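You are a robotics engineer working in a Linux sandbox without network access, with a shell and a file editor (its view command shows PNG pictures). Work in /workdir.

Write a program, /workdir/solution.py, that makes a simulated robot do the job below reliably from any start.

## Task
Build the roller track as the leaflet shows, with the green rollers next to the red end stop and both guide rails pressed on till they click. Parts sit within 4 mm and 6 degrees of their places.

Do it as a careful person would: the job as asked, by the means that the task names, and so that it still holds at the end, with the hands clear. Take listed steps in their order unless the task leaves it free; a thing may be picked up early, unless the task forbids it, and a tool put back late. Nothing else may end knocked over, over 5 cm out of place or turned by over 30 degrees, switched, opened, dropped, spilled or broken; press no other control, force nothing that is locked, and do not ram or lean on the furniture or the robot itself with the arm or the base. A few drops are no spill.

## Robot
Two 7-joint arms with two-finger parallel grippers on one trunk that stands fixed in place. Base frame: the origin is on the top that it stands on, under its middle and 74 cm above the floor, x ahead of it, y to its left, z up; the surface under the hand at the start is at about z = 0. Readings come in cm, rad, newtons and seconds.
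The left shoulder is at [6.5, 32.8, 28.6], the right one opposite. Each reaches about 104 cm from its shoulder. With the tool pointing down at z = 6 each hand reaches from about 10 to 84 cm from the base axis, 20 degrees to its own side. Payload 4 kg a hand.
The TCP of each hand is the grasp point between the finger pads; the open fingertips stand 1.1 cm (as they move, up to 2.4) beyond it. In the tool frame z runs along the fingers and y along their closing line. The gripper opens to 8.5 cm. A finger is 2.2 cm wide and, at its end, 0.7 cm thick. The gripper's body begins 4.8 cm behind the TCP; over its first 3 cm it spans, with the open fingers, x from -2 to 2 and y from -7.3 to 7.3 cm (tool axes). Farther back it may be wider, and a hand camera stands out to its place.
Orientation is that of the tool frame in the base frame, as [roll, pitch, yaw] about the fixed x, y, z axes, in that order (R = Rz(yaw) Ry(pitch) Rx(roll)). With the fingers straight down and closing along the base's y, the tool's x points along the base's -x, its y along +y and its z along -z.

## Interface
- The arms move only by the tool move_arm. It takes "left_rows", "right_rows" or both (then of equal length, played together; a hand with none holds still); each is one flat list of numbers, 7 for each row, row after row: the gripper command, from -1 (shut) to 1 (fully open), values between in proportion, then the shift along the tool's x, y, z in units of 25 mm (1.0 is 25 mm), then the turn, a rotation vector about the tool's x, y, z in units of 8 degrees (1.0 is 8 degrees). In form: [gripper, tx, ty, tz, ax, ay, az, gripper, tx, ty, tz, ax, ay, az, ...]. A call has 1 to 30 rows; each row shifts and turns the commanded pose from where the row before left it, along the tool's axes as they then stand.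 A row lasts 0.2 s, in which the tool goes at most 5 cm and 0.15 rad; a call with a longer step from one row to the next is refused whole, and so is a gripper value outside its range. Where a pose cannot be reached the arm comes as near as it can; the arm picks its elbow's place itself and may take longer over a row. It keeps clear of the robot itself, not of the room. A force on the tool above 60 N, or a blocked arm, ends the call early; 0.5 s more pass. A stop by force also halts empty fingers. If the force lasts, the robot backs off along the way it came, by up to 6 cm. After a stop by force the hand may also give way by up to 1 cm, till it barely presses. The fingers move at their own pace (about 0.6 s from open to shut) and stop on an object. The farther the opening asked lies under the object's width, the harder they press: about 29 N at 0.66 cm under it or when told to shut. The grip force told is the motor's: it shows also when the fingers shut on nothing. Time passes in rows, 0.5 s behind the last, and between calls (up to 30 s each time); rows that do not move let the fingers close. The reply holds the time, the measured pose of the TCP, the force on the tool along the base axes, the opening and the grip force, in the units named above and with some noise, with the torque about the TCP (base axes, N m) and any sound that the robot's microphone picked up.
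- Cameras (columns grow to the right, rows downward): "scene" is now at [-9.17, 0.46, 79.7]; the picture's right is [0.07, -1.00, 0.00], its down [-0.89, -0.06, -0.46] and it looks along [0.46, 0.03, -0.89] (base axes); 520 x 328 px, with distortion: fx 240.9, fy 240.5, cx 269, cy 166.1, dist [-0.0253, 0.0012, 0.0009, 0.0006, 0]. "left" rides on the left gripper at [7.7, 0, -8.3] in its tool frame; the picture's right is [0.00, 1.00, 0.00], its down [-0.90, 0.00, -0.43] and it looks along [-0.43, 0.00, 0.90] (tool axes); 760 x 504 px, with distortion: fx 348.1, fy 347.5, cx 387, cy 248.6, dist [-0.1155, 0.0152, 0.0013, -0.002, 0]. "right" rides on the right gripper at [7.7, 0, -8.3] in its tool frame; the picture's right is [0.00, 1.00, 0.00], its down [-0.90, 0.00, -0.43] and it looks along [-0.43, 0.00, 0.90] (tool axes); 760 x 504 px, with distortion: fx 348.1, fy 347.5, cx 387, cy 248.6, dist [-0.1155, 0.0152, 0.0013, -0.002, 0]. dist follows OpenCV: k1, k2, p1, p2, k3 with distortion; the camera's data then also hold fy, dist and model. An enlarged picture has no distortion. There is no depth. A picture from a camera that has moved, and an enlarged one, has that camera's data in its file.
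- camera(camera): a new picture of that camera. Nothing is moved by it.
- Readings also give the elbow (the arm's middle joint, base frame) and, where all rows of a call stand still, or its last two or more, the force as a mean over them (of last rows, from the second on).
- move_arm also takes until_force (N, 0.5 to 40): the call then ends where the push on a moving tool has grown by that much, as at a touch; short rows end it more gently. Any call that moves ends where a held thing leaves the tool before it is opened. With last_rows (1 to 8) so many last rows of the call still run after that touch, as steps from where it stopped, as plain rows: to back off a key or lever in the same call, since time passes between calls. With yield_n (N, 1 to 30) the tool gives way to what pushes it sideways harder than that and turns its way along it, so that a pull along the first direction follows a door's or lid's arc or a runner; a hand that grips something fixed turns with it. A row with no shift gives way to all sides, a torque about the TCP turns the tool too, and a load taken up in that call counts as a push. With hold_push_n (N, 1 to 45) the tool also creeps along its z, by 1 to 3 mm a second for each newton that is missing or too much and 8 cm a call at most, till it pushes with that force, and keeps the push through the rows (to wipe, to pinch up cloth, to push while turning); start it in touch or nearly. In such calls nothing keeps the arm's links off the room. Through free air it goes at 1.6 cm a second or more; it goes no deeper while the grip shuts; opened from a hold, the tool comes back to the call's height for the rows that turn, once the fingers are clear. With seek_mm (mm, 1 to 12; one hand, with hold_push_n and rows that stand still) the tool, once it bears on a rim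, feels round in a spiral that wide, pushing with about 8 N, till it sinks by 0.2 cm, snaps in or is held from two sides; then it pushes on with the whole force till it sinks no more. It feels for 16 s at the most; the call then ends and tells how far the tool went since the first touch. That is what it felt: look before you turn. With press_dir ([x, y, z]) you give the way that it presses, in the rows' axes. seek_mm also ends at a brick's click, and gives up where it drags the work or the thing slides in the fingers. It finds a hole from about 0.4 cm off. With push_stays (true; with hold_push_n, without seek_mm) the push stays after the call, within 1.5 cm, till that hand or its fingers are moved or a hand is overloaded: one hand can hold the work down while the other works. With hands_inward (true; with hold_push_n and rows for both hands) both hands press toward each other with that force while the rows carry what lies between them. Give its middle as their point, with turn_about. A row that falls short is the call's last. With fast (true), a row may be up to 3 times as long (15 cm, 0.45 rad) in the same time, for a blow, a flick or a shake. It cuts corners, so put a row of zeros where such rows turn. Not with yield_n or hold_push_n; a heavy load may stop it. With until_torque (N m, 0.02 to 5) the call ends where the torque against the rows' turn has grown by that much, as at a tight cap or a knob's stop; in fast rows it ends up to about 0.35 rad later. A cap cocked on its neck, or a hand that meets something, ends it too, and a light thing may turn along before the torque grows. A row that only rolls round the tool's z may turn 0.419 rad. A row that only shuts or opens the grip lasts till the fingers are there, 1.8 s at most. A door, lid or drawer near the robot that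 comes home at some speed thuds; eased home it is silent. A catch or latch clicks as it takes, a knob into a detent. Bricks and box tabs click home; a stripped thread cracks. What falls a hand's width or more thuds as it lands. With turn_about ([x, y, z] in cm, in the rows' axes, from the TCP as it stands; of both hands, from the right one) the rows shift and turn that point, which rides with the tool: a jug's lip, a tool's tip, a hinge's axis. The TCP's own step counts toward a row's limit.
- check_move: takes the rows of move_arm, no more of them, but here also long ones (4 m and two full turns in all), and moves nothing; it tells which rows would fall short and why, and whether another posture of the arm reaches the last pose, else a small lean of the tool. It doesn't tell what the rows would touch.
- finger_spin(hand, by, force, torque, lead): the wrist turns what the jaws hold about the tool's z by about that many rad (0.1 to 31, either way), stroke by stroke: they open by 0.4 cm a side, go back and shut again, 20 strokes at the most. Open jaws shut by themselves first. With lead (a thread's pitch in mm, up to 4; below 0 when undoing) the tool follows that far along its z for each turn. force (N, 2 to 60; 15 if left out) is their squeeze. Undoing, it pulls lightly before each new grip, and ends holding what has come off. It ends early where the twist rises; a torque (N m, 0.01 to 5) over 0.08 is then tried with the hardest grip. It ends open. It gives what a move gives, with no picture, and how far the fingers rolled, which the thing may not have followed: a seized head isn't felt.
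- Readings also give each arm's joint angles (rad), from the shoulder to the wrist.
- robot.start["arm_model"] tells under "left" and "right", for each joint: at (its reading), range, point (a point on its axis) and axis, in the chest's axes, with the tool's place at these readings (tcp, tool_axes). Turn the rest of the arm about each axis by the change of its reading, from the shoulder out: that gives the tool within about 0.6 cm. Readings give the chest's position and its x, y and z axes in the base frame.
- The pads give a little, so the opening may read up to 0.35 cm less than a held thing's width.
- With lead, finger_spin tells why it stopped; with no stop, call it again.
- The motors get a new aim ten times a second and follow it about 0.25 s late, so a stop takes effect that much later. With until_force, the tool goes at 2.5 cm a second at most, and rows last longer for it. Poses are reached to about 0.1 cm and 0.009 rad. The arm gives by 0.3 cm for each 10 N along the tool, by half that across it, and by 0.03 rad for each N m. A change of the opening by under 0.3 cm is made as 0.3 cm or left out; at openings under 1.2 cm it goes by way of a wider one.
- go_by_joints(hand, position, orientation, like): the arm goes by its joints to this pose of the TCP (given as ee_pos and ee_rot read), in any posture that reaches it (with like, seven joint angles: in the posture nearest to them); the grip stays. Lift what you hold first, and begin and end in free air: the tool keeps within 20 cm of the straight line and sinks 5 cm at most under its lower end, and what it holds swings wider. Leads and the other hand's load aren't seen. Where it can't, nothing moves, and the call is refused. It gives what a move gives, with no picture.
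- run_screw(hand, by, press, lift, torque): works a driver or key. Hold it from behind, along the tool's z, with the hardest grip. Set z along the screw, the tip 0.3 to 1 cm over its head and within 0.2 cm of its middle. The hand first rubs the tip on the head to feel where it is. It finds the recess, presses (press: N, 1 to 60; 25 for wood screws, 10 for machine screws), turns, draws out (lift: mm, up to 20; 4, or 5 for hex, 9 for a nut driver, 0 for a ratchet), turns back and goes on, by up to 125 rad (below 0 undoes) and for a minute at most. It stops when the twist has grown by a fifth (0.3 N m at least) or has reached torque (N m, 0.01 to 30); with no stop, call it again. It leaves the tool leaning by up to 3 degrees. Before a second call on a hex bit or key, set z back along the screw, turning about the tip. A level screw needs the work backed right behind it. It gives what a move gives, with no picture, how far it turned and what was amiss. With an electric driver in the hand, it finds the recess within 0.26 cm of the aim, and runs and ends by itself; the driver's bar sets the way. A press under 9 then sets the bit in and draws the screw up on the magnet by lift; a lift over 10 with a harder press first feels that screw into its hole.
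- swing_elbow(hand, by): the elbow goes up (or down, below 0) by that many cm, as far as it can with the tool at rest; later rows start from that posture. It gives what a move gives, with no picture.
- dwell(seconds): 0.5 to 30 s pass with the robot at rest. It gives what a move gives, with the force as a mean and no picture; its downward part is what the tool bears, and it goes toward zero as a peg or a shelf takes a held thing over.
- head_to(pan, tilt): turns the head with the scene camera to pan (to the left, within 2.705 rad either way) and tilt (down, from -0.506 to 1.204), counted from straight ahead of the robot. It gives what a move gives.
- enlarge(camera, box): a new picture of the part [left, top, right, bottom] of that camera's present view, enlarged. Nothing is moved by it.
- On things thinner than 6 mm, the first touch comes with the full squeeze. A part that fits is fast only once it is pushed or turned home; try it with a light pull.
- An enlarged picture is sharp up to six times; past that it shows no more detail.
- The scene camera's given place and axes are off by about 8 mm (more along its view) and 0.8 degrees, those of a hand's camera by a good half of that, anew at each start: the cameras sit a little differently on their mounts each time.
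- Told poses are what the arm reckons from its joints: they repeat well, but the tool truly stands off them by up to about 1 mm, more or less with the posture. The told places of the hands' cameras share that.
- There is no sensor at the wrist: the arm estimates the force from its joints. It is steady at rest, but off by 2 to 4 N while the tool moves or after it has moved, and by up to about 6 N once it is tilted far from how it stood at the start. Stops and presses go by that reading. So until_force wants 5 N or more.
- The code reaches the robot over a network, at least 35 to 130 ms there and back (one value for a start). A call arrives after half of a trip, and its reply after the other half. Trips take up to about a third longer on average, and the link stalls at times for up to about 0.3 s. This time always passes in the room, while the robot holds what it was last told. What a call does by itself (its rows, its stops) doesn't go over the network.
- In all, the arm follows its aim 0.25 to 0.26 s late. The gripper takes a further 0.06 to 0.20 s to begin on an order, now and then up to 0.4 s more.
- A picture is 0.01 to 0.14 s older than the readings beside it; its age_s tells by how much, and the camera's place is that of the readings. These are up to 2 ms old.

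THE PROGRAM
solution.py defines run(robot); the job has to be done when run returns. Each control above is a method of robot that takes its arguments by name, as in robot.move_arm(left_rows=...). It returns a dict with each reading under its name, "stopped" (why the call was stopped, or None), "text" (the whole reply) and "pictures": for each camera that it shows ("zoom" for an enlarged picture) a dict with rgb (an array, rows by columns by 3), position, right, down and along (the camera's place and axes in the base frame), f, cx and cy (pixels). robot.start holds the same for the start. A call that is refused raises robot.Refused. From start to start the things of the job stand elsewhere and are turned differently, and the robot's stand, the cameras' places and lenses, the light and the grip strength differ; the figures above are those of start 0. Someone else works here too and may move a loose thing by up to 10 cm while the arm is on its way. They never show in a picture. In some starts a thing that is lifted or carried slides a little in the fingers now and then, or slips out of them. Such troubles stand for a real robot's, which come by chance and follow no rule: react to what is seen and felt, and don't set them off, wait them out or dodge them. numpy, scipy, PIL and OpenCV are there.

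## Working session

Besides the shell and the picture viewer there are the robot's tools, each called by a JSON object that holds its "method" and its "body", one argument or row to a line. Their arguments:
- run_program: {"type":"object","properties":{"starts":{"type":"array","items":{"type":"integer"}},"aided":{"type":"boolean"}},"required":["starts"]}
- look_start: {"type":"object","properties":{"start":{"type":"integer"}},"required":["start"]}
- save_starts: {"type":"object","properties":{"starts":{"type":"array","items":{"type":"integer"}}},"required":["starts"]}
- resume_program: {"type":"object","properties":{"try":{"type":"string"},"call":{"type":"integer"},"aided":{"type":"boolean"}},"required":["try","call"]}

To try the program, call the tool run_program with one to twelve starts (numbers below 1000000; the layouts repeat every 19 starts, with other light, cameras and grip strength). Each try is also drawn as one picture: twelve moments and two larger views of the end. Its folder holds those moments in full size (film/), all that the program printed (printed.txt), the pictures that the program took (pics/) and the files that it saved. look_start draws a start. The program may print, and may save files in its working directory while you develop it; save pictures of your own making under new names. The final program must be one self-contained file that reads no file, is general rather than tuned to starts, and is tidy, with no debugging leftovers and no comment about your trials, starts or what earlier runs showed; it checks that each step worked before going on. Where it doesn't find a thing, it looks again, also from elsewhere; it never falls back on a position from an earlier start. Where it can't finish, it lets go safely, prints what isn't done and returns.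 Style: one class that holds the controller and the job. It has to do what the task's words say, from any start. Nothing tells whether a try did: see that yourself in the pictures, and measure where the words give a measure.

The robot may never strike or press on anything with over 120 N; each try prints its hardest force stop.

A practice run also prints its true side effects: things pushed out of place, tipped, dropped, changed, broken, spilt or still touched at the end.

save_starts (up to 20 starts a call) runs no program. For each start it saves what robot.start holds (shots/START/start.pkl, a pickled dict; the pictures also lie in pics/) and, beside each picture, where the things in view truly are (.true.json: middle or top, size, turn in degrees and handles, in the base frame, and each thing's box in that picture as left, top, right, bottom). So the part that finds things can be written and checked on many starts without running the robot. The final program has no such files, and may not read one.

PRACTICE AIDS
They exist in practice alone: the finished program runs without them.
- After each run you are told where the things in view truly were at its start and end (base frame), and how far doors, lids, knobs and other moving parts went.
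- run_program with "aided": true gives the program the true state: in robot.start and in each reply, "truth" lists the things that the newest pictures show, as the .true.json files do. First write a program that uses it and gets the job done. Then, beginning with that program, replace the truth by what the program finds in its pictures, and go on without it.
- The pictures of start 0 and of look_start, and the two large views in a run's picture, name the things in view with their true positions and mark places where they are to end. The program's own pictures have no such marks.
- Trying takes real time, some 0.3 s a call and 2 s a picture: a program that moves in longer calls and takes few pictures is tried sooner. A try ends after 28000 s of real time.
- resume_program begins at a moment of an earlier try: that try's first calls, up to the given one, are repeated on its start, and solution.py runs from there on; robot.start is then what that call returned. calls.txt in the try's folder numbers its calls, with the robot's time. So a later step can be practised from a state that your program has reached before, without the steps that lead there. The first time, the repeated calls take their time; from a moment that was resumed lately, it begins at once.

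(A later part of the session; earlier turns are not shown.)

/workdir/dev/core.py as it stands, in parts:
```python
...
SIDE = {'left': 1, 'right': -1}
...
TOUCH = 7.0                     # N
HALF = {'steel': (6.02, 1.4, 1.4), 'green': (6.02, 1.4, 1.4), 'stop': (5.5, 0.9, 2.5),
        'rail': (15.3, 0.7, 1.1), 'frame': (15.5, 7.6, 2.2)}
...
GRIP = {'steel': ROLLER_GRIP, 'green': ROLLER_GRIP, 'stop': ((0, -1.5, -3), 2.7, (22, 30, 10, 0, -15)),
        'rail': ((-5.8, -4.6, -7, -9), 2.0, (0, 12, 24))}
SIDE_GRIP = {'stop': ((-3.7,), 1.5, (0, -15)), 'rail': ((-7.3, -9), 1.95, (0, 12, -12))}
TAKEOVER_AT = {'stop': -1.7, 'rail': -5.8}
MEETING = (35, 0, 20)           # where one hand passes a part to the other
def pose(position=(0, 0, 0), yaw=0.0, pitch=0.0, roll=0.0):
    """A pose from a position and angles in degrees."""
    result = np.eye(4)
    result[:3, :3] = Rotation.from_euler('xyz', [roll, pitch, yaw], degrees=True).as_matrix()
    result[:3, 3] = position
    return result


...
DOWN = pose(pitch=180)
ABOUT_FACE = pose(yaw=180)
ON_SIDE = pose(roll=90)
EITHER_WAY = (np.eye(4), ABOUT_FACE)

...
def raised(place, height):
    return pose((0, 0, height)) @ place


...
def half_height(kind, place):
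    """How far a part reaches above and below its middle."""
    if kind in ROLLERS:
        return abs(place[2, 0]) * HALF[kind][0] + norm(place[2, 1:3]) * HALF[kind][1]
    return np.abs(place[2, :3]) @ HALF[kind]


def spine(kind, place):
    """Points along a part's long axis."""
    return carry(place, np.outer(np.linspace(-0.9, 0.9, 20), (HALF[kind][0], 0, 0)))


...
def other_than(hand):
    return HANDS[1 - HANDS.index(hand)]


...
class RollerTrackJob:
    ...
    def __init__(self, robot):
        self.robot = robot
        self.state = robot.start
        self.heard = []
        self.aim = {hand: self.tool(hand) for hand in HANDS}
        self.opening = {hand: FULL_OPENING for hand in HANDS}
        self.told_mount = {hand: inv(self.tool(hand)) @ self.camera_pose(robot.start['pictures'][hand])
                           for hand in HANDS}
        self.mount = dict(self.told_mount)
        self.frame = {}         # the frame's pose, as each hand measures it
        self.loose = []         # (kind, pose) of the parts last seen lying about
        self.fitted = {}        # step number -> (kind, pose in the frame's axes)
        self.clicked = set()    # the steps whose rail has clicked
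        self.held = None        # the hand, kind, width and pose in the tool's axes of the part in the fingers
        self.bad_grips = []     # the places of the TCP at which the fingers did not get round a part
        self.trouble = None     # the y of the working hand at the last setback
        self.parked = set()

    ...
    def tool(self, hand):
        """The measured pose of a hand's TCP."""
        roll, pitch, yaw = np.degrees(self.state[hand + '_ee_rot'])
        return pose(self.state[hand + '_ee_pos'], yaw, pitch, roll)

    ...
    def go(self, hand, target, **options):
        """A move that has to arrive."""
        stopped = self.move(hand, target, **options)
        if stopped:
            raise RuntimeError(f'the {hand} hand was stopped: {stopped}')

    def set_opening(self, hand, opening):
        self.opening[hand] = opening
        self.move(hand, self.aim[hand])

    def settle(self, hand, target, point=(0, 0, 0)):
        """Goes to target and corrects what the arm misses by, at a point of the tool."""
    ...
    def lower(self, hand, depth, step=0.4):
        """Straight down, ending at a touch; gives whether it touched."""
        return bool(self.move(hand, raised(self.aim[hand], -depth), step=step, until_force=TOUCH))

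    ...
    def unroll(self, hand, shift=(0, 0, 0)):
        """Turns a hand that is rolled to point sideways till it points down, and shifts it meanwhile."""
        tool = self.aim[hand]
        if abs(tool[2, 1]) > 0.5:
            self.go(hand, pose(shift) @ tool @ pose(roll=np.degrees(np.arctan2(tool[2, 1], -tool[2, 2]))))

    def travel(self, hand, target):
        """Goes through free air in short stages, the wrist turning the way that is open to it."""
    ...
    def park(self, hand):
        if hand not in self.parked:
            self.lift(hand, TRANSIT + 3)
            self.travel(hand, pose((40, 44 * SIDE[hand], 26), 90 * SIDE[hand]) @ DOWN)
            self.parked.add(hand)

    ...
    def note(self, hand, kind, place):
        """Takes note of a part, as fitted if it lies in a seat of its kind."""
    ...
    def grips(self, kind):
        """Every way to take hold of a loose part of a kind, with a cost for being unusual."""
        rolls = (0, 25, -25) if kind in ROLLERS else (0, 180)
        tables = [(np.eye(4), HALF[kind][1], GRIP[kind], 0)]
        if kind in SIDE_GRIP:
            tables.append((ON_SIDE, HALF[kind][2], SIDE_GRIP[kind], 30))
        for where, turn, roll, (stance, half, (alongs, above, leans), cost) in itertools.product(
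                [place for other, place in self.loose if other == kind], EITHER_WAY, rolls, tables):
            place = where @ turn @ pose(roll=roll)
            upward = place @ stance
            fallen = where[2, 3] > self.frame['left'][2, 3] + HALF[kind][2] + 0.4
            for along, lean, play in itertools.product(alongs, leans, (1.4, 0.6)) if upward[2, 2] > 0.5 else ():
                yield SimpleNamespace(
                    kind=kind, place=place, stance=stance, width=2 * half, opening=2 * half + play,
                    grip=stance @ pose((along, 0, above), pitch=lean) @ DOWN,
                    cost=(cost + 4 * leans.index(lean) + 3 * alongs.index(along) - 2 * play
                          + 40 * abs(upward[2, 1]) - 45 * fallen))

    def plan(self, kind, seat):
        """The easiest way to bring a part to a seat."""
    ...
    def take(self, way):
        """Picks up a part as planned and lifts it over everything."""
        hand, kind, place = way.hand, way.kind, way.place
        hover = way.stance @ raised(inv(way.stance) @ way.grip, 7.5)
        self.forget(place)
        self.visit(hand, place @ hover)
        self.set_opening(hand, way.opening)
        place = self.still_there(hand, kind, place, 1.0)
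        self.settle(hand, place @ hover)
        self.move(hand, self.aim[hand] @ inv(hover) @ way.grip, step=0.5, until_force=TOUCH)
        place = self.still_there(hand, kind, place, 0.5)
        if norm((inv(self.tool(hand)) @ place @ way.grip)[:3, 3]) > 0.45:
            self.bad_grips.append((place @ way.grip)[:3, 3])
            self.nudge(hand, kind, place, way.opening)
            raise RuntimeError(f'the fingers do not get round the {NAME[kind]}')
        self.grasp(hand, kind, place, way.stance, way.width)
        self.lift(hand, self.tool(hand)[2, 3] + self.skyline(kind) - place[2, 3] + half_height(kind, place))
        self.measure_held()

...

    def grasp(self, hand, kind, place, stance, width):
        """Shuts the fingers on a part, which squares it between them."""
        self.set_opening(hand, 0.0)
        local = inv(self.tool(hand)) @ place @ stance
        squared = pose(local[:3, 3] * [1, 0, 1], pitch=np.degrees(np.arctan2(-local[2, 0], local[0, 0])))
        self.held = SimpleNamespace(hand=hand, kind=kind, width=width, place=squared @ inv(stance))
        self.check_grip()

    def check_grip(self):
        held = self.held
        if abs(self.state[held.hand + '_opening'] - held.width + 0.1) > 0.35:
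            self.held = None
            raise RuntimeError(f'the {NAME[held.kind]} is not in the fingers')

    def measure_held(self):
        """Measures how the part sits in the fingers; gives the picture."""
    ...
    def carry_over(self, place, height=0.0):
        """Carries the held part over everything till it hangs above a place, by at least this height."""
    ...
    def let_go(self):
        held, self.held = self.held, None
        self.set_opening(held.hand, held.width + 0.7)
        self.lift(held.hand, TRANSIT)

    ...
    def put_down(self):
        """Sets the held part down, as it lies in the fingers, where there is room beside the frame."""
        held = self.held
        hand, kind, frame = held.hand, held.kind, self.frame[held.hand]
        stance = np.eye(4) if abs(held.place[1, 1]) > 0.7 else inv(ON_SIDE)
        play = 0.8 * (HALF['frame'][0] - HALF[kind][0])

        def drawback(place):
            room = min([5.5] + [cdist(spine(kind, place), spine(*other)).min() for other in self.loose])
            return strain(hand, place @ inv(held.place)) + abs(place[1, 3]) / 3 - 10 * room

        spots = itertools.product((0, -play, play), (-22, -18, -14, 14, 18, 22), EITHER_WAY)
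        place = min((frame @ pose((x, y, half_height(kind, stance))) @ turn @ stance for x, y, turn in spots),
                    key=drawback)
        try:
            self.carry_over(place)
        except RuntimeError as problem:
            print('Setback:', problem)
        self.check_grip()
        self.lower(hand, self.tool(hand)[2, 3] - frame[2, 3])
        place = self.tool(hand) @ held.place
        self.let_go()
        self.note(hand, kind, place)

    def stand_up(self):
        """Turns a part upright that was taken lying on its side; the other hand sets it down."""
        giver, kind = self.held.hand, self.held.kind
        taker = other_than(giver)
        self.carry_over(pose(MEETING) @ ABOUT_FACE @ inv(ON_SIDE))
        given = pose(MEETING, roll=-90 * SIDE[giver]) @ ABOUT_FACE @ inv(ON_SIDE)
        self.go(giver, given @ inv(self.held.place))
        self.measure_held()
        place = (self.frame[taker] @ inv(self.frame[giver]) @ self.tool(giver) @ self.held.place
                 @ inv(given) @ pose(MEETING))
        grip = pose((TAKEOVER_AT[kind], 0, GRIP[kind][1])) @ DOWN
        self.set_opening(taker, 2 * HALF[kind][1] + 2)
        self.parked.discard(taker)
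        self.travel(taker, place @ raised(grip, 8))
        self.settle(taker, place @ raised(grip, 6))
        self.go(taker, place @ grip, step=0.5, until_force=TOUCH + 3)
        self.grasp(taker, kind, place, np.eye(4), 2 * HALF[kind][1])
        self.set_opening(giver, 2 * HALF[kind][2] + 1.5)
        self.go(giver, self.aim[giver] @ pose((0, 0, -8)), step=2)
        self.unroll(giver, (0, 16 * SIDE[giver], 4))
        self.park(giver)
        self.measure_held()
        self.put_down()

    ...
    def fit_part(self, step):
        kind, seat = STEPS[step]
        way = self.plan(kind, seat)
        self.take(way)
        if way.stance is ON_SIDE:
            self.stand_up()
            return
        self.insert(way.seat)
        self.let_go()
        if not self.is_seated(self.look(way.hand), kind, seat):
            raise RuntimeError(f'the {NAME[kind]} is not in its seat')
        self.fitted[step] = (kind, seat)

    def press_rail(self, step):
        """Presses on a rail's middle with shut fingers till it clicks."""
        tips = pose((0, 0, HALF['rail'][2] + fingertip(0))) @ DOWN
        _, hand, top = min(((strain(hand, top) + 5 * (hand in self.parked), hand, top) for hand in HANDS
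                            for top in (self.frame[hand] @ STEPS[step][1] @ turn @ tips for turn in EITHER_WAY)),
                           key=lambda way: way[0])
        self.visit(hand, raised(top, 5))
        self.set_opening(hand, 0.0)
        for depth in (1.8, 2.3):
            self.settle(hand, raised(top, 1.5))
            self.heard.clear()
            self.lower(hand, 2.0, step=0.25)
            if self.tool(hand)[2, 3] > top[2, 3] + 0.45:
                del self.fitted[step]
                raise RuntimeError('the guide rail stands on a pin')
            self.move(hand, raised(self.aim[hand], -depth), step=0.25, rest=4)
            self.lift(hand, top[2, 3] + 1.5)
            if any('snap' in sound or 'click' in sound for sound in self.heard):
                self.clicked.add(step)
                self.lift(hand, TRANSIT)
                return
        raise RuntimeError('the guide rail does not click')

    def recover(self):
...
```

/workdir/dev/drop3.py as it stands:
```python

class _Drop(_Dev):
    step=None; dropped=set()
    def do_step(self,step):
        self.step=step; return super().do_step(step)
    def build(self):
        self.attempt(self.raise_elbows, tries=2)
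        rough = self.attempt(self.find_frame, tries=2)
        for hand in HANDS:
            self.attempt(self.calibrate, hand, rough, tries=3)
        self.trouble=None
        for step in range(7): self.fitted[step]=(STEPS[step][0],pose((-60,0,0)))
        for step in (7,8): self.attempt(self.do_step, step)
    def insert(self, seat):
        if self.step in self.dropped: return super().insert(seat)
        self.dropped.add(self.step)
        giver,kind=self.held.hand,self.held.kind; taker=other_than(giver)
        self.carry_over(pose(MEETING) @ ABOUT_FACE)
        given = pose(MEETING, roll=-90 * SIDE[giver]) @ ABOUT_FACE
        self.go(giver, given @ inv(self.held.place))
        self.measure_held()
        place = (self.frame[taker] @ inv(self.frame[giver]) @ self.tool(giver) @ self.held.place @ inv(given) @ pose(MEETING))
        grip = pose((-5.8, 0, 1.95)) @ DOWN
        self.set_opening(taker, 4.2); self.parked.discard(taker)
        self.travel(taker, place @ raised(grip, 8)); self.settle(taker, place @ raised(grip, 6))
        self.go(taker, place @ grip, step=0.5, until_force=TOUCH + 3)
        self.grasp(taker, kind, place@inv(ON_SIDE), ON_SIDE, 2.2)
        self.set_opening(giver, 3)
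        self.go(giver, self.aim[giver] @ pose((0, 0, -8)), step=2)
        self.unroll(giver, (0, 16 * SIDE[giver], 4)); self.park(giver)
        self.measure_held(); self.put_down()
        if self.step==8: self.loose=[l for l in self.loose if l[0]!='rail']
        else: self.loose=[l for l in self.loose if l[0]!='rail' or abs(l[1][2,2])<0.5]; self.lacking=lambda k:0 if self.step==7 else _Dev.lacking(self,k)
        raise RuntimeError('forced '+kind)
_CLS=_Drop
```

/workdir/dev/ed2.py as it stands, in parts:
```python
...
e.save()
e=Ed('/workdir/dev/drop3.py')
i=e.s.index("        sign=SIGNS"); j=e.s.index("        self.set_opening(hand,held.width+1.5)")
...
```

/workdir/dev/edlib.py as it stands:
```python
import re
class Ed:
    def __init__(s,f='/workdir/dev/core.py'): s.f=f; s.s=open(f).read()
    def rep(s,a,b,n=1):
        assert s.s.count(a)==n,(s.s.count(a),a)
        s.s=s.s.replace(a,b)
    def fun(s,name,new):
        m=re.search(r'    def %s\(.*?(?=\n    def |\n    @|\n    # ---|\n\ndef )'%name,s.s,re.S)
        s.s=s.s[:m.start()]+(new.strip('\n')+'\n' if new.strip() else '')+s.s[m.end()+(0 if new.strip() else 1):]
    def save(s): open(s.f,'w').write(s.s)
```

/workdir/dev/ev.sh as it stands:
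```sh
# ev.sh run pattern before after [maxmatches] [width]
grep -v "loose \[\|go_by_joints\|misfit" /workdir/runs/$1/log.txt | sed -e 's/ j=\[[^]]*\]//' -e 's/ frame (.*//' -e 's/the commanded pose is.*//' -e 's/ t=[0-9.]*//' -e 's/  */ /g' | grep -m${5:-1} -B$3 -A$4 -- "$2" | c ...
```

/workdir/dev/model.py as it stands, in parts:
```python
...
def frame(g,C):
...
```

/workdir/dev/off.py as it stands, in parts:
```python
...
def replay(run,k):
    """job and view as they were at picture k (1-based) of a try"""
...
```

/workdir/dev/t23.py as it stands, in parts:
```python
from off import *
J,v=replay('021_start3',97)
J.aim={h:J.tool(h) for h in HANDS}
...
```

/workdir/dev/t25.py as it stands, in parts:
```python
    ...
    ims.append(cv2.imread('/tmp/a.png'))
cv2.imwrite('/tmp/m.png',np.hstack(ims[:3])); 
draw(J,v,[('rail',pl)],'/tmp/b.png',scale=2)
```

```bash
cd /workdir; cat dev/core.py dev/wrap.py dev/drop3.py > solution.py; python3 -m py_compile solution.py; grep -c "(-7.3, -9)" solution.py
```

```text
1
```

{"method": "run_program", "body": {
  "starts": [2],
  "aided": true
}}

```text
start 2: the program ran to its end; ended at 473 s after 261 calls; force stops 0; side effects: none; picture: runs/026_start2/film.png
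truly, at the start (base frame, cm): steel roller middle [32.5, 30.0, 2.6], turned 0.0 degrees; steel roller middle [44.5, 30.0, 2.6], turned 0.0 degrees; steel roller middle [32.5, -34.5, 2.6], turned 0.0 degrees; steel roller middle [44.5, -34.5, 2.6], turned 0.0 degrees; green brake roller middle [38.5, 30.0, 2.6], turned 0.0 degrees; green brake roller middle [38.5, -34.5, 2.6], turned 0.0 degrees; end stop middle [26.5, 30.0, 3.7], turned 0.0 degrees; guide rail middle [33.5, -19.5, 2.3], turned 0.0 degrees; guide rail middle [33.5, -23.9, 2.3], turned 0.0 degrees; leaflet middle [59.9, 3.0, 13.3], turned -90.0 degrees; track frame middle [32.5, 10.0, 4.1], turned 0.0 degrees; brown work board middle [32.5, 0.0, 0.9], turned -90.0 degrees; bundle of card pads middle [60.6, 52.0, 1.4], turned -87.0 degrees; orange t-shirt middle [60.0, -40.0, 4.0], its own corners (two of the hem, then the upper outer ends) [[55.6, -40.6, 0.6], [60.1, -40.8, 0.5], [65.5, -47.8, 0.5], [58.7, -29.0, 0.5]], the middle of its top edge [64.7, -38.5, 0.6], 19% lying open; white clothes tub middle [60.2, -39.3, 3.8], turned -90.0 degrees
truly, at the end (base frame, cm): steel roller middle [32.5, 30.0, 2.6], turned 0.0 degrees; steel roller middle [44.5, 30.0, 2.6], turned 0.0 degrees; steel roller middle [32.5, -34.5, 2.6], turned 0.0 degrees; steel roller middle [44.5, -34.5, 2.6], turned 0.0 degrees; green brake roller middle [38.5, 30.0, 2.6], turned 0.0 degrees; green brake roller middle [38.5, -34.5, 2.6], turned 0.0 degrees; end stop middle [26.5, 30.0, 3.7], turned 0.0 degrees; guide rail middle [32.5, 3.1, 6.7], turned 0.0 degrees; guide rail middle [32.5, 16.9, 6.7], turned 0.0 degrees; orange t-shirt middle [60.0, -40.0, 4.0], its own corners (two of the hem, then the upper outer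 ends) [[55.6, -40.6, 0.6], [60.1, -40.8, 0.5], [65.5, -47.8, 0.5], [58.7, -29.0, 0.5]], the middle of its top edge [64.7, -38.5, 0.6], 19% lying open; white clothes tub middle [60.2, -39.3, 3.8], turned -90.0 degrees; bundle of card pads middle [60.6, 52.0, 1.4], turned -87.0 degrees; track frame middle [32.5, 10.0, 4.1], turned 0.0 degrees
Setback: it is not clear how the guide rail sits in the fingers
Setback: it is not clear how the guide rail sits in the fingers
The roller track is built.
calls 261 pics 47 t 473.2 cpu 35 maxelb 35.81
```

```bash
cd /workdir; sh dev/ev.sh 026_start2 "STEP 8" 0 400 1 130 | grep "TRUTH guide\|take\|Setback\|snap\|STEP\|NO$\|inhand\|leant"; grep -n -B3 "not clear" runs/026_start2/log.txt | cut -c1-100
```

```text
STEP 8 rail t 206.2
 take right rail (32.60 -4.05 1.81 | -90.0 -0.2 -0.1) grip (-7.30 -1.95 0.00 | 90.0 0.0 -0.0) open 3.6 cost 27.2 SIDE
 TRUTH guide rail (32.7, -4.1, 10.6) -180.0 90 (9.9, 11.3)
 inhand (-7.29 -2.07 -0.00 | 90.0 0.0 -0.4) at (32.65 -4.07 10.50 | -89.9 0.3 0.2) sh [0.99, 0.97, 0.97]
 TRUTH guide rail (35.0, -0.1, 20.1) 0 0 (18.9, 21.2)
 inhand (-7.32 -1.88 -0.05 | 90.0 0.1 -0.4) at (35.03 -0.21 19.94 | 179.8 0.4 179.9) sh [0.97, 0.99, 0.99]
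 inhand (-5.76 -0.01 2.02 | -0.0 -0.6 -0.3) at (34.97 -0.15 19.83 | 0.3 0.4 0.2) sh [0.99, 0.99, 0.99]
 take right rail (32.81 -4.01 2.16 | -0.1 0.5 0.2) grip (-5.80 0.00 2.00 | 0.0 -0.0 0.0) open 2.8 cost -2.7 
 TRUTH guide rail (32.8, -4.1, 2.3) 0 0 (1.2, 3.4)
 TRUTH guide rail (32.8, -4.1, 11.0) 0 0 (9.9, 12.1)
 inhand (-5.82 -0.02 2.01 | -0.0 1.0 -0.2) at (32.73 -4.05 11.01 | -0.1 -0.6 0.3) sh [0.93, 0.97, 0.97]
 inhand (-5.84 -0.04 1.98 | -0.0 1.7 -0.4) at (34.98 -0.10 20.01 | -90.0 0.2 -179.5) sh [0.97, 0.97, 0.93]
Setback: it is not clear how the guide rail sits in the fingers
STEP 8 rail t 350.6
 take right rail (32.74 -4.05 1.95 | -90.0 -0.3 0.1) grip (-7.30 -1.95 0.00 | 90.0 0.0 -0.0) open 3.6 cost 27.2 SIDE
 inhand (-7.35 -2.06 -0.00 | 90.0 0.1 -0.3) at (32.58 -3.96 10.39 | -90.1 0.2 0.1) sh [1.0, 0.99, 0.99]
 inhand (-7.37 -1.93 -0.04 | 90.0 0.3 0.6) at (35.02 -0.34 19.91 | 179.9 0.2 -179.0) sh [0.99, 0.99, 0.99]
 inhand (-5.72 -0.02 2.01 | -0.0 -0.6 -0.2) at (34.90 -0.31 19.83 | 0.5 0.5 1.2) sh [0.99, 0.94, 0.94]
 take right rail (32.88 -4.01 2.17 | -0.1 0.2 0.2) grip (-5.80 0.00 2.00 | 0.0 -0.0 0.0) open 2.8 cost -2.7 
 inhand (-5.80 -0.03 1.95 | -0.0 1.1 -0.2) at (32.85 -4.01 11.07 | 0.1 -0.8 0.5) sh [0.93, 0.99, 0.99]
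 TRUTH guide rail (32.5, 3.1, 10.8) 0 1 (9.5, 12.2)
 inhand (-5.82 -0.03 1.92 | -0.0 0.1 -0.2) at (32.46 3.10 10.83 | -0.3 0.9 0.3) sh [0.99, 0.99, 0.99]
 TRUTH guide rail (32.5, 3.0, 8.7) 0 0 (7.6, 9.8)
 inhand (-5.81 -0.03 1.89 | -0.0 0.3 -0.2) at (32.51 3.01 8.74 | -0.0 -0.0 0.3) sh [0.79, 0.96, 0.96]
 TRUTH guide rail (32.5, 3.1, 6.8) 0 0 (5.7, 7.9)
 inhand (-5.81 -0.03 1.91 | -0.0 0.5 -0.1) at (32.51 3.11 6.90 | -0.0 -0.3 0.2) sh [0.92, 0.93, 0.93]
 [254] move_arm right (32.53 3.04 10.11 | 0.2 0.1 0.0) F[-3.4, -7.0, 34.0] o=0.0 g=35.2 heard: snap
90-  [74] t=156.0 go_by_joints right (39.56 -34.95 24.97 | -0.0 -0.1 -140.9) F[1.8, -0.7, -0.4] o=3.
91-  [75] t=160.1 go_by_joints right (39.96 -44.02 26.01 | -0.0 -0.2 -90.3) F[1.6, 0.9, -0.9] o=3.0 
92-  [76] PIC 18 left (29.11 -0.14 21.84 | 0.0 0.1 -0.1)
93:Setback: it is not clear how the guide rail sits in the fingers
--
192-  [178] t=336.8 go_by_joints right (40.34 -35.00 25.04 | 0.1 -0.0 -135.7) F[1.3, 0.5, -0.6] o=3.
193-  [179] t=340.6 go_by_joints right (40.00 -44.04 26.01 | -0.1 0.0 -89.8) F[1.4, 0.4, 0.4] o=3.0 
194-  [180] PIC 35 left (29.15 -0.12 21.93 | 0.1 -0.0 0.4)
195:Setback: it is not clear how the guide rail sits in the fingers
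```

```bash
cd /workdir/dev; cat > t27.py <<'E'
from off import *
ims=[]
for run,k in (('021_start3',97),('021_start4',111),('021_start3',96),('021_start4',110)):
    J,v=replay(run,k)
    ims.append(cv2.resize(np.clip(v.image[60:504,260:520],0,255).astype(np.uint8),None,fx=1.5,fy=1.5)[...,::-1])
cv2.imwrite('/tmp/m.png',np.hstack(ims))
E
OMP_NUM_THREADS=1 python3 t27.py
```

```text
(no output)
```

View /tmp/m.png

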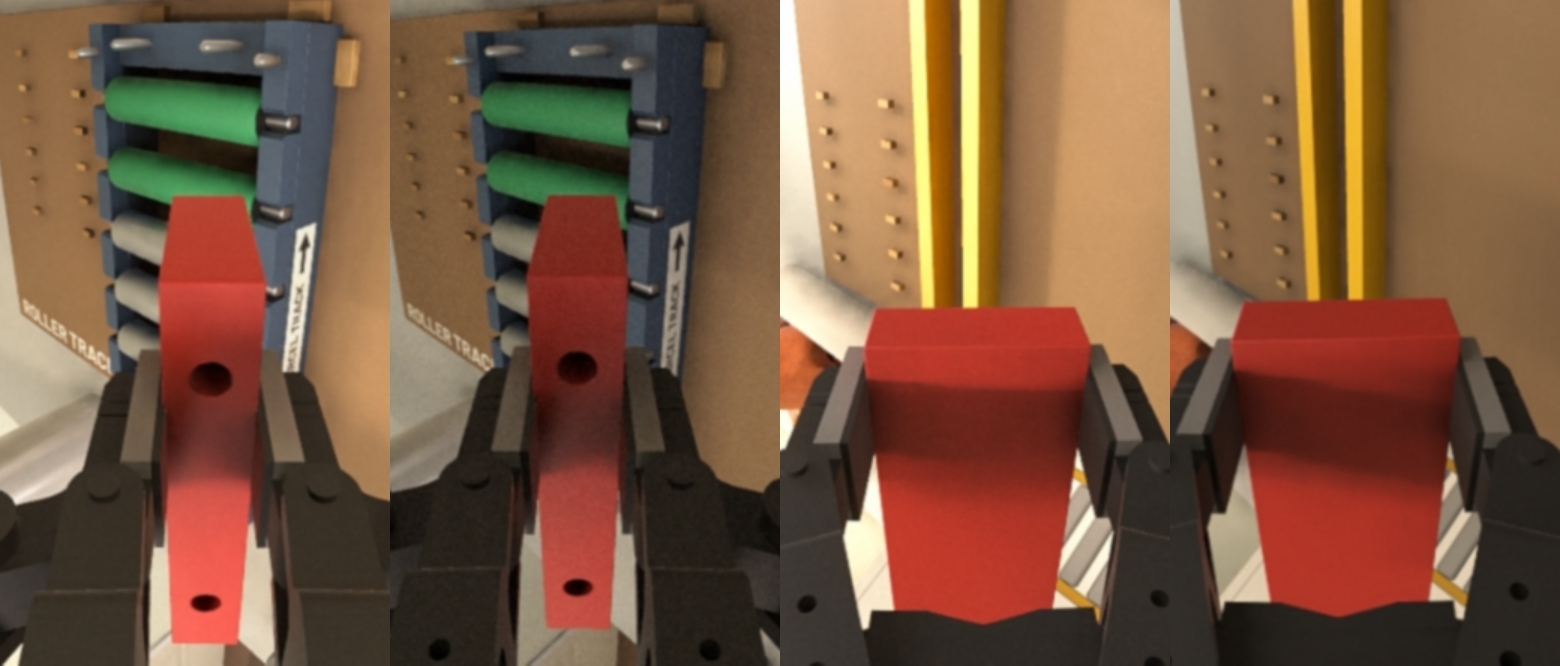

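```bash
cd /workdir/dev; python3 - <<'E'
from edlib import *
e=Ed('/workdir/dev/drop3.py')
i=e.s.index("        self.measure_held(); self.put_down()"); j=e.s.index("        raise RuntimeError('forced")
e.s=e.s[:i]+'''        self.carry_over(pose((33,-2,2),180)@inv(ON_SIDE)); self.lower(taker,14); self.let_go()
        self.loose=[l for l in self.loose if l[0]!='rail']; self.fitted[8]=('rail',pose((-60,0,0)))
'''+e.s[j:]
e.rep("for step in (7,8): self.attempt","for step in (7,): self.attempt")
e.s=e.s.replace("class _Drop(_Dev):","class _Drop(_Dev):\n    def note(self,hand,kind,place):\n        if not (self.dropped and kind=='rail' and place[1,3]<-12): super().note(hand,kind,place)")
e.save()
E
cd ..; cat dev/core.py dev/wrap.py dev/drop3.py > solution.py; python3 -m py_compile solution.py
```

```text
(no output)
```

{"method": "run_program", "body": {
  "starts": [0],
  "aided": true
}}

```text
start 0: the program ran to its end; ended at 484 s after 242 calls; force stops 0; side effects: none; picture: runs/027_start0/film.png
truly, at the start (base frame, cm): steel roller middle [32.5, 35.0, 2.6], turned 0.0 degrees; steel roller middle [44.5, 35.0, 2.6], turned 0.0 degrees; steel roller middle [32.5, -29.5, 2.6], turned 0.0 degrees; steel roller middle [44.5, -29.5, 2.6], turned 0.0 degrees; green brake roller middle [38.5, 35.0, 2.6], turned 0.0 degrees; green brake roller middle [38.5, -29.5, 2.6], turned 0.0 degrees; end stop middle [26.5, 35.0, 3.7], turned 0.0 degrees; guide rail middle [33.5, -14.5, 2.3], turned 0.0 degrees; guide rail middle [33.5, -18.9, 2.3], turned 0.0 degrees; track frame middle [32.5, 15.0, 4.1], turned 0.0 degrees; leaflet middle [59.9, 8.0, 13.3], turned -90.0 degrees; brown work board middle [32.5, 5.0, 0.9], turned -90.0 degrees
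truly, at the end (base frame, cm): steel roller middle [32.5, 35.0, 2.6], turned 0.0 degrees; steel roller middle [44.5, 35.0, 2.6], turned 0.0 degrees; steel roller middle [32.5, -29.5, 2.6], turned 0.0 degrees; steel roller middle [44.5, -29.5, 2.6], turned 0.0 degrees; green brake roller middle [38.5, 35.0, 2.6], turned 0.0 degrees; green brake roller middle [38.5, -29.5, 2.6], turned 0.0 degrees; end stop middle [26.5, 35.1, 3.7], turned 0.0 degrees; guide rail middle [32.6, 22.1, 6.7], turned 180.0 degrees; guide rail middle [33.5, -18.9, 2.3], turned 0.0 degrees; orange t-shirt middle [60.2, -33.3, 4.0], its own corners (two of the hem, then the upper outer ends) [[55.8, -34.0, 0.6], [60.3, -34.0, 0.5], [65.8, -40.9, 0.5], [58.6, -22.3, 0.5]], the middle of its top edge [64.8, -31.6, 0.6], 19% lying open; white clothes tub middle [60.3, -32.5, 3.8], turned -89.0 degrees; bundle of card pads middle [60.6, 57.0, 1.4], turned -87.0 degrees; track frame middle [32.6, 15.1, 4.1], turned 0.0 degrees; leaflet middle [59.9, 8.0, 13.3], turned -90.0 degrees
Setback: forced rail
Setback: the guide rail does not click
Setback: the guide rail does not click
Setback: the guide rail does not click
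Setback: the guide rail does not click
Setback: the guide rail does not click
Setback: the guide rail does not click
Setback: the guide rail does not click
Giving up: it has been tried too often
Not done: guide rail of step 8, guide rail of step 9
calls 242 pics 31 t 484.1 cpu 85 maxelb 35.81
```

```bash
cd /workdir; sh dev/ev.sh 027_start0 "forced rail" 0 400 1 130 | grep "TRUTH guide\|take\|Setback\|snap\|STEP\|NO$\|leant\|move_arm right (32" | head -40; grep -n "move_arm" runs/027_start0/calls.txt | tail -1
```

```text
Setback: forced rail
STEP 7 rail t 190.2
 TRUTH guide rail (33.1, -2.0, 1.9) 0 90 (1.2, 2.6)
 take right rail (33.08 -1.97 1.89 | -90.2 0.1 0.0) grip (-7.30 -1.95 0.00 | 90.0 0.0 -0.0) open 3.6 cost 27.3 SIDE
 TRUTH guide rail (33.1, -2.0, 9.6) 0 90 (8.9, 10.3)
 TRUTH guide rail (35.0, 0.2, 20.0) 179.0 180 (18.8, 21.2)
 take right rail (32.77 -3.08 2.21 | 0.1 -0.2 0.1) grip (-5.80 0.00 2.00 | 0.0 -0.0 0.0) open 2.8 cost -2.7 
 TRUTH guide rail (32.8, -3.1, 2.3) 180.0 180 (1.2, 3.4)
 TRUTH guide rail (32.8, -3.1, 10.0) 180.0 180 (8.9, 11.2)
 TRUTH guide rail (32.5, 21.9, 10.0) -180.0 180 (8.9, 11.1)
 TRUTH guide rail (32.6, 21.8, 8.7) -180.0 180 (7.6, 9.8)
 TRUTH guide rail (32.5, 21.9, 6.7) 180.0 180 (5.6, 7.8)
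 [154] move_arm right (32.56 21.92 10.20 | -0.0 0.1 0.1) F[2.0, -0.9, 0.5] o=0.0 g=21.9 TOUCH
 [158] move_arm right (32.48 21.98 10.22 | -0.0 0.1 0.1) F[2.3, -0.8, 1.6] o=0.0 g=21.7 TOUCH
Setback: the guide rail does not click
STEP 7 rail t 365.1
 [165] move_arm right (32.52 21.93 10.18 | -0.0 0.1 0.1) F[0.7, -2.3, 2.5] o=0.0 g=18.8 TOUCH
 [169] move_arm right (32.57 21.95 10.18 | -0.0 0.1 0.1) F[0.2, -1.1, 1.8] o=0.0 g=19.0 TOUCH
Setback: the guide rail does not click
STEP 7 rail t 382.2
 [176] move_arm right (32.54 21.95 10.19 | 0.0 0.1 0.1) F[0.0, -0.6, 2.8] o=0.0 g=19.0 TOUCH
 [180] move_arm right (32.51 21.86 10.19 | 0.0 0.1 0.1) F[2.7, -0.3, 2.2] o=0.0 g=21.7 TOUCH
Setback: the guide rail does not click
STEP 7 rail t 399.1
 [187] move_arm right (32.53 21.92 10.19 | -0.0 0.1 0.1) F[1.9, -2.2, 1.3] o=0.0 g=18.9 TOUCH
 [191] move_arm right (32.55 21.92 10.21 | -0.0 0.1 0.1) F[2.2, -1.8, 3.1] o=0.0 g=19.0 TOUCH
Setback: the guide rail does not click
STEP 7 rail t 416.2
 [202] move_arm right (32.54 21.99 10.21 | -0.0 0.0 0.1) F[1.8, -1.2, 2.0] o=0.0 g=21.7 TOUCH
 [206] move_arm right (32.52 21.88 10.20 | -0.0 0.1 0.1) F[0.6, -0.5, 1.7] o=0.0 g=19.1 TOUCH
Setback: the guide rail does not click
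STEP 7 rail t 436.5
 [213] move_arm right (32.55 21.90 10.19 | 0.0 0.1 0.1) F[0.6, -1.9, 3.8] o=0.0 g=21.7 TOUCH
 [217] move_arm right (32.52 21.95 10.18 | 0.0 0.1 0.1) F[-0.3, -0.1, 1.9] o=0.0 g=18.5 TOUCH
Setback: the guide rail does not click
STEP 7 rail t 453.4
 [226] move_arm right (32.58 21.90 10.21 | 0.0 0.1 0.1) F[-0.4, 0.0, 2.7] o=0.0 g=19.7 TOUCH
 [233] move_arm right (32.55 21.94 10.19 | 0.1 0.0 0.1) F[-1.5, -3.7, 7.1] o=0.0 g=19.5
Setback: the guide rail does not click
237:237 475.2 s move_arm
```

```bash
cd /workdir/dev; cat ../runs/0{14,20,21}*/log.txt | grep -o "heard: .*" | sort | uniq -c; cat > ed4.py <<'E'
from edlib import *
e=Ed()
e.rep("TAKEOVER_AT = {'stop': -1.7, 'rail': -5.8}","TAKEOVER_AT = {'stop': -1.7, 'rail': -7.3}")
e.rep('''ON_SIDE = pose(roll=90)
''','''UPRIGHT, ON_SIDE = np.eye(4), pose(roll=90)     # the stances: turns to axes whose z is up as the part lies
''')
e.rep('''def spine(kind''','''def width_of(kind, stance):
    return 2 * np.abs(stance[:3, 1]) @ HALF[kind]


def spine(kind''')
e.rep("the hand, kind, width and pose in the tool's axes","the hand, kind, stance and pose in the tool's axes")
e.rep('''        tables = [(np.eye(4), HALF[kind][1], GRIP[kind], 0)]
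        if kind in SIDE_GRIP:
            tables.append((ON_SIDE, HALF[kind][2], SIDE_GRIP[kind], 30))
        for where, turn, roll, (stance, half, (alongs, above, leans), cost) in itertools.product(''','''        tables = [(UPRIGHT, GRIP[kind], 0)]
        if kind in SIDE_GRIP:
            tables.append((ON_SIDE, SIDE_GRIP[kind], 30))
        for where, turn, roll, (stance, (alongs, above, leans), cost) in itertools.product(''')
e.rep("stance=stance, width=2 * half, opening=2 * half + play,","stance=stance, opening=width_of(kind, stance) + play,")
e.rep("self.grasp(hand, kind, place, way.stance, way.width)","self.grasp(hand, kind, place, way.stance)")
e.rep("def grasp(self, hand, kind, place, stance, width):","def grasp(self, hand, kind, place, stance):")
e.rep("kind=kind, width=width, place=squared","kind=kind, stance=stance, place=squared")
e.rep("_opening'] - held.width + 0.1)","_opening'] - width_of(held.kind, held.stance) + 0.1)")
e.rep("self.set_opening(held.hand, held.width + 0.7)","self.set_opening(held.hand, width_of(held.kind, held.stance) + 0.7)")
e.rep('''        stance = np.eye(4) if abs(held.place[1, 1]) > 0.7 else inv(ON_SIDE)
''','''        laid = raised(inv(held.stance), half_height(kind, held.stance))
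''')
e.rep('''        place = min((frame @ pose((x, y, half_height(kind, stance))) @ turn @ stance for x, y, turn in spots),
                    key=drawback)
''','''        place = min((frame @ pose((x, y, 0)) @ turn @ laid for x, y, turn in spots), key=drawback)
''')
e.fun('stand_up','''
    def hand_over(self):
        """Passes the held part to the other hand, turned by a quarter about its length."""
        held = self.held
        giver, taker, kind = held.hand, other_than(held.hand), held.kind
        stance, table = (UPRIGHT, GRIP) if held.stance is ON_SIDE else (ON_SIDE, SIDE_GRIP)
        self.carry_over(pose(MEETING) @ ABOUT_FACE @ inv(held.stance))
        given = pose(MEETING, roll=-90 * SIDE[giver]) @ ABOUT_FACE @ inv(held.stance)
        self.go(giver, given @ inv(held.place))
        self.measure_held()
        place = (self.frame[taker] @ inv(self.frame[giver]) @ self.tool(giver) @ held.place
                 @ inv(given) @ pose(MEETING))
        grip = place @ pose((TAKEOVER_AT[kind], 0, table[kind][1])) @ DOWN
        self.set_opening(taker, width_of(kind, stance) + 2)
        self.parked.discard(taker)
        self.travel(taker, raised(grip, 8))
        self.settle(taker, raised(grip, 6))
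        self.go(taker, grip, step=0.5, until_force=TOUCH + 3)
        self.grasp(taker, kind, place @ inv(stance), stance)
        self.set_opening(giver, width_of(kind, held.stance) + 1.5)
        self.go(giver, self.aim[giver] @ pose((0, 0, -8)), step=2)
        self.unroll(giver, (0, 16 * SIDE[giver], 4))
        self.park(giver)
        self.measure_held()
''')
e.rep('''            self.stand_up()
            return
''','''            self.hand_over()
            self.put_down()
            return
''')
e.rep('''        raise RuntimeError('the guide rail does not click')
''','''        self.turn_over(step)
        raise RuntimeError('the guide rail did not click and has been turned over')

    def turn_over(self, step):
        """Takes a rail off its pins and lays it aside the other way up: it clicks only one way."""
        kind, seat = self.fitted.pop(step)
        self.loose = [(other, place) for other, place in self.loose if other != kind]
        self.loose.append((kind, self.frame['left'] @ seat))
        self.take(self.plan(kind, seat))
        self.hand_over()
        self.hand_over()
        self.put_down()
''')
e.save()
for f in ('drop2.py','drop3.py'):
    e=Ed('/workdir/dev/'+f); e.s=e.s.replace('held.width','width_of(held.kind,held.stance)').replace('ON_SIDE, 2.2)','ON_SIDE)'); e.save()
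E
python3 ed4.py; cd ..; cat dev/core.py dev/wrap.py dev/drop3.py > solution.py; python3 -m py_compile solution.py; python3 -m pyflakes dev/core.py 2>&1 | head
```

```text
     18 heard: snap
python3.13: No module named pyflakes
```

{"method": "run_program", "body": {
  "starts": [0],
  "aided": true
}}

```text
start 0: the program ran to its end; ended at 557 s after 251 calls; force stops 0; side effects: none; picture: runs/028_start0/film.png
truly, at the start (base frame, cm): steel roller middle [32.5, 35.0, 2.6], turned 0.0 degrees; steel roller middle [44.5, 35.0, 2.6], turned 0.0 degrees; steel roller middle [32.5, -29.5, 2.6], turned 0.0 degrees; steel roller middle [44.5, -29.5, 2.6], turned 0.0 degrees; green brake roller middle [38.5, 35.0, 2.6], turned 0.0 degrees; green brake roller middle [38.5, -29.5, 2.6], turned 0.0 degrees; end stop middle [26.5, 35.0, 3.7], turned 0.0 degrees; guide rail middle [33.5, -14.5, 2.3], turned 0.0 degrees; guide rail middle [33.5, -18.9, 2.3], turned 0.0 degrees; track frame middle [32.5, 15.0, 4.1], turned 0.0 degrees; leaflet middle [59.9, 8.0, 13.3], turned -90.0 degrees; brown work board middle [32.5, 5.0, 0.9], turned -90.0 degrees
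truly, at the end (base frame, cm): steel roller middle [32.5, 35.0, 2.6], turned 0.0 degrees; steel roller middle [44.5, 35.0, 2.6], turned 0.0 degrees; steel roller middle [32.5, -29.5, 2.6], turned 0.0 degrees; steel roller middle [44.5, -29.5, 2.6], turned 0.0 degrees; green brake roller middle [38.5, 35.0, 2.6], turned 0.0 degrees; green brake roller middle [38.5, -29.5, 2.6], turned 0.0 degrees; end stop middle [26.5, 35.0, 3.7], turned 0.0 degrees; guide rail middle [32.5, 21.9, 6.7], turned 180.0 degrees; guide rail middle [33.5, -18.9, 2.3], turned 0.0 degrees; orange t-shirt middle [60.2, -33.3, 4.0], its own corners (two of the hem, then the upper outer ends) [[55.8, -34.0, 0.6], [60.3, -34.0, 0.5], [65.8, -40.9, 0.5], [58.6, -22.3, 0.5]], the middle of its top edge [64.8, -31.6, 0.6], 19% lying open; white clothes tub middle [60.3, -32.5, 3.8], turned -89.0 degrees; bundle of card pads middle [60.6, 57.0, 1.4], turned -87.0 degrees; track frame middle [32.5, 15.0, 4.1], turned 0.0 degrees; leaflet middle [59.9, 8.0, 13.3], turned -90.0 degrees
Setback: forced rail
Setback: the guide rail is not where it was
Setback: the left hand was stopped: stopped in row 4 (left hand): the arm was blocked (upper arm on something 
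Not done: guide rail of step 9
calls 251 pics 48 t 556.9 cpu 416 maxelb 63.7
```

```bash
cd /workdir; grep -v "loose \[\|misfit" runs/028_start0/log.txt | sed -e 's/ frame (.*//' -e 's/ t=[0-9.]*//' -e 's/  */ /g' | grep -B8 -A30 -m1 "Setback: the left hand was" | cut -c1-330 | grep -v "go_by_joints right"
```

```text
 TRUTH guide rail (35.0, 0.1, 19.9) 180.0 1 (18.7, 21.1)
 [200] PIC 41 left (42.35 1.98 19.95 | 90.2 0.2 179.7)
 inhand (-7.29 -2.00 -0.00 | 90.0 0.1 -0.2) at (35.06 -0.01 19.95 | 0.2 0.1 179.9) sh [1.0, 0.99, 0.99]
 [206] move_arm right (27.77 0.04 21.95 | -0.5 -0.1 -0.1) F[2.0, -1.2, 1.2] o=3.43 g=0.1 j=[53, 17, -3, 102, 1, 60, 121]
 [209] move_arm left (42.15 6.25 20.03 | 90.1 0.2 179.6) F[2.1, 2.9, 5.1] o=3.72 g=0.0 j=[-46, 82, -60, 119, -49, 33, 62] the left upper arm leant on something, up to 43 N hardest press of base, trunk or arm so far: 32 N stops so far: 1 stopped in row 4 (left hand): the arm was blocked (upper arm on something outside); the comma
Setback: the left hand was stopped: stopped in row 4 (left hand): the arm was blocked (upper arm on something outside); the commanded pose is now the measured one
 [210] move_arm left (42.24 6.28 20.11 | 0.3 0.1 179.5) F[0.6, 0.4, -0.5] o=3.72 g=0.1 j=[26, 25, -13, 94, 6, 59, -41] the left upper arm leant on something, up to 13 N hardest press of base, trunk or arm so far: 32 N stops so far: 1
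 [211] go_by_joints left (41.41 18.86 21.99 | -0.1 0.2 150.1) F[0.7, 0.4, -1.5] o=3.72 g=0.0 j=[20, 15, 0, 105, 0, 58, 7] hardest press of base, trunk or arm so far: 32 N stops so far: 1
 [212] go_by_joints left (40.67 31.46 23.98 | 0.0 0.4 120.2) F[0.9, -0.6, -1.1] o=3.72 g=0.0 j=[1, 9, 0, 109, 0, 61, 57] hardest press of base, trunk or arm so far: 32 N stops so far: 1
 [213] go_by_joints left (39.99 44.03 26.00 | -0.1 -0.1 90.2) F[2.2, -1.3, -0.4] o=3.72 g=0.1 j=[-15, 9, 3, 105, 0, 65, 108] hardest press of base, trunk or arm so far: 32 N stops so far: 1
 [215] move_arm right (25.44 1.01 4.38 | -0.1 0.2 -0.1) F[2.7, -3.3, 0.8] o=1.39 g=29.0 j=[59, 35, 0, 116, 0, 28, 119] hardest press of base, trunk or arm so far: 32 N stops so far: 1 TOUCH
 [216] move_arm right (25.42 0.98 4.37 | -0.0 -0.3 -0.0) F[2.4, 0.6, 1.5] o=2.11 g=0.2 j=[60, 35, 0, 116, 0, 28, 118] hardest press of base, trunk or arm so far: 32 N stops so far: 1
 [217] move_arm right (25.42 0.99 15.00 | 0.1 -0.4 -0.1) F[1.7, -0.1, 0.3] o=2.11 g=0.0 j=[58, 22, -2, 110, 1, 46, 118] hardest press of base, trunk or arm so far: 32 N stops so far: 1
STEP 7 rail t 513.2
 take right rail (32.72 1.00 2.36 | -0.1 0.2 -0.1) grip (-5.80 0.00 2.00 | 0.0 -0.0 0.0) open 2.8 cost -2.7 
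 [219] move_arm right (26.94 0.99 11.87 | -0.1 0.2 -0.0) F[-0.7, -1.6, 1.7] o=2.11 g=0.1 j=[57, 26, 0, 111, 0, 42, 121] hardest press of base, trunk or arm so far: 32 N stops so far: 1
 [220] move_arm right (26.94 1.00 11.86 | -0.1 0.2 -0.0) F[-1.0, -1.5, 1.6] o=2.83 g=0.1 j=[57, 26, 0, 111, 0, 42, 121] hardest press of base, trunk or arm so far: 32 N stops so far: 1
 TRUTH guide rail (32.6, 1.0, 2.3) 180.0 0 (1.2, 3.4)
 [221] PIC 42 right (26.94 1.00 11.86 | -0.1 0.2 -0.0)
 rail (32.60 0.99 2.35 | -0.1 0.2 0.0) share 1.03 col 0.98 ok
 [222] move_arm right (26.84 0.98 11.85 | -0.1 0.2 -0.0) F[-0.8, -1.1, 1.5] o=2.83 g=0.0 j=[57, 26, 0, 111, 0, 42, 121] hardest press of base, trunk or arm so far: 32 N stops so far: 1
 [223] move_arm right (26.80 0.96 4.35 | -0.1 0.2 -0.0) F[0.0, -0.4, 3.4] o=2.83 g=0.2 j=[57, 35, -1, 114, 1, 29, 120] hardest press of base, trunk or arm so far: 32 N stops so far: 1
 [224] PIC 43 right (26.80 0.96 4.35 | -0.1 0.2 -0.0)
 rail (32.59 0.97 2.31 | -0.1 0.0 0.0) share 0.96 col 0.97 ok
 [225] move_arm right (26.82 0.97 4.39 | -0.1 0.2 -0.1) F[0.7, 0.3, 2.6] o=1.39 g=28.1 j=[57, 35, -1, 114, 1, 29, 119] hardest press of base, trunk or arm so far: 32 N stops so far: 1
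 [226] move_arm right (26.77 0.91 12.10 | -0.1 0.3 -0.0) F[0.5, -0.2, -1.9] o=1.39 g=28.7 j=[57, 26, -1, 111, 0, 42, 121] hardest press of base, trunk or arm so far: 32 N stops so far: 1
 TRUTH guide rail (32.5, 0.9, 10.0) 180.0 0 (8.8, 11.1)
 [227] PIC 44 right (26.77 0.91 12.10 | -0.1 0.3 -0.0)
 inhand (-5.75 0.01 2.17 | -0.0 0.3 -0.1) at (32.53 0.90 9.94 | -0.1 -0.1 0.1) sh [0.86, 1.0, 1.0]
 TRUTH guide rail (32.5, 21.8, 10.0) 180.0 0 (8.8, 11.1)
 [230] PIC 45 right (26.77 21.86 12.08 | -0.1 0.3 -0.0)
 inhand (-5.75 0.01 2.08 | -0.0 0.5 -0.1) at (32.53 21.85 10.03 | -0.1 -0.2 0.1) sh [1.0, 0.91, 0.91]
```

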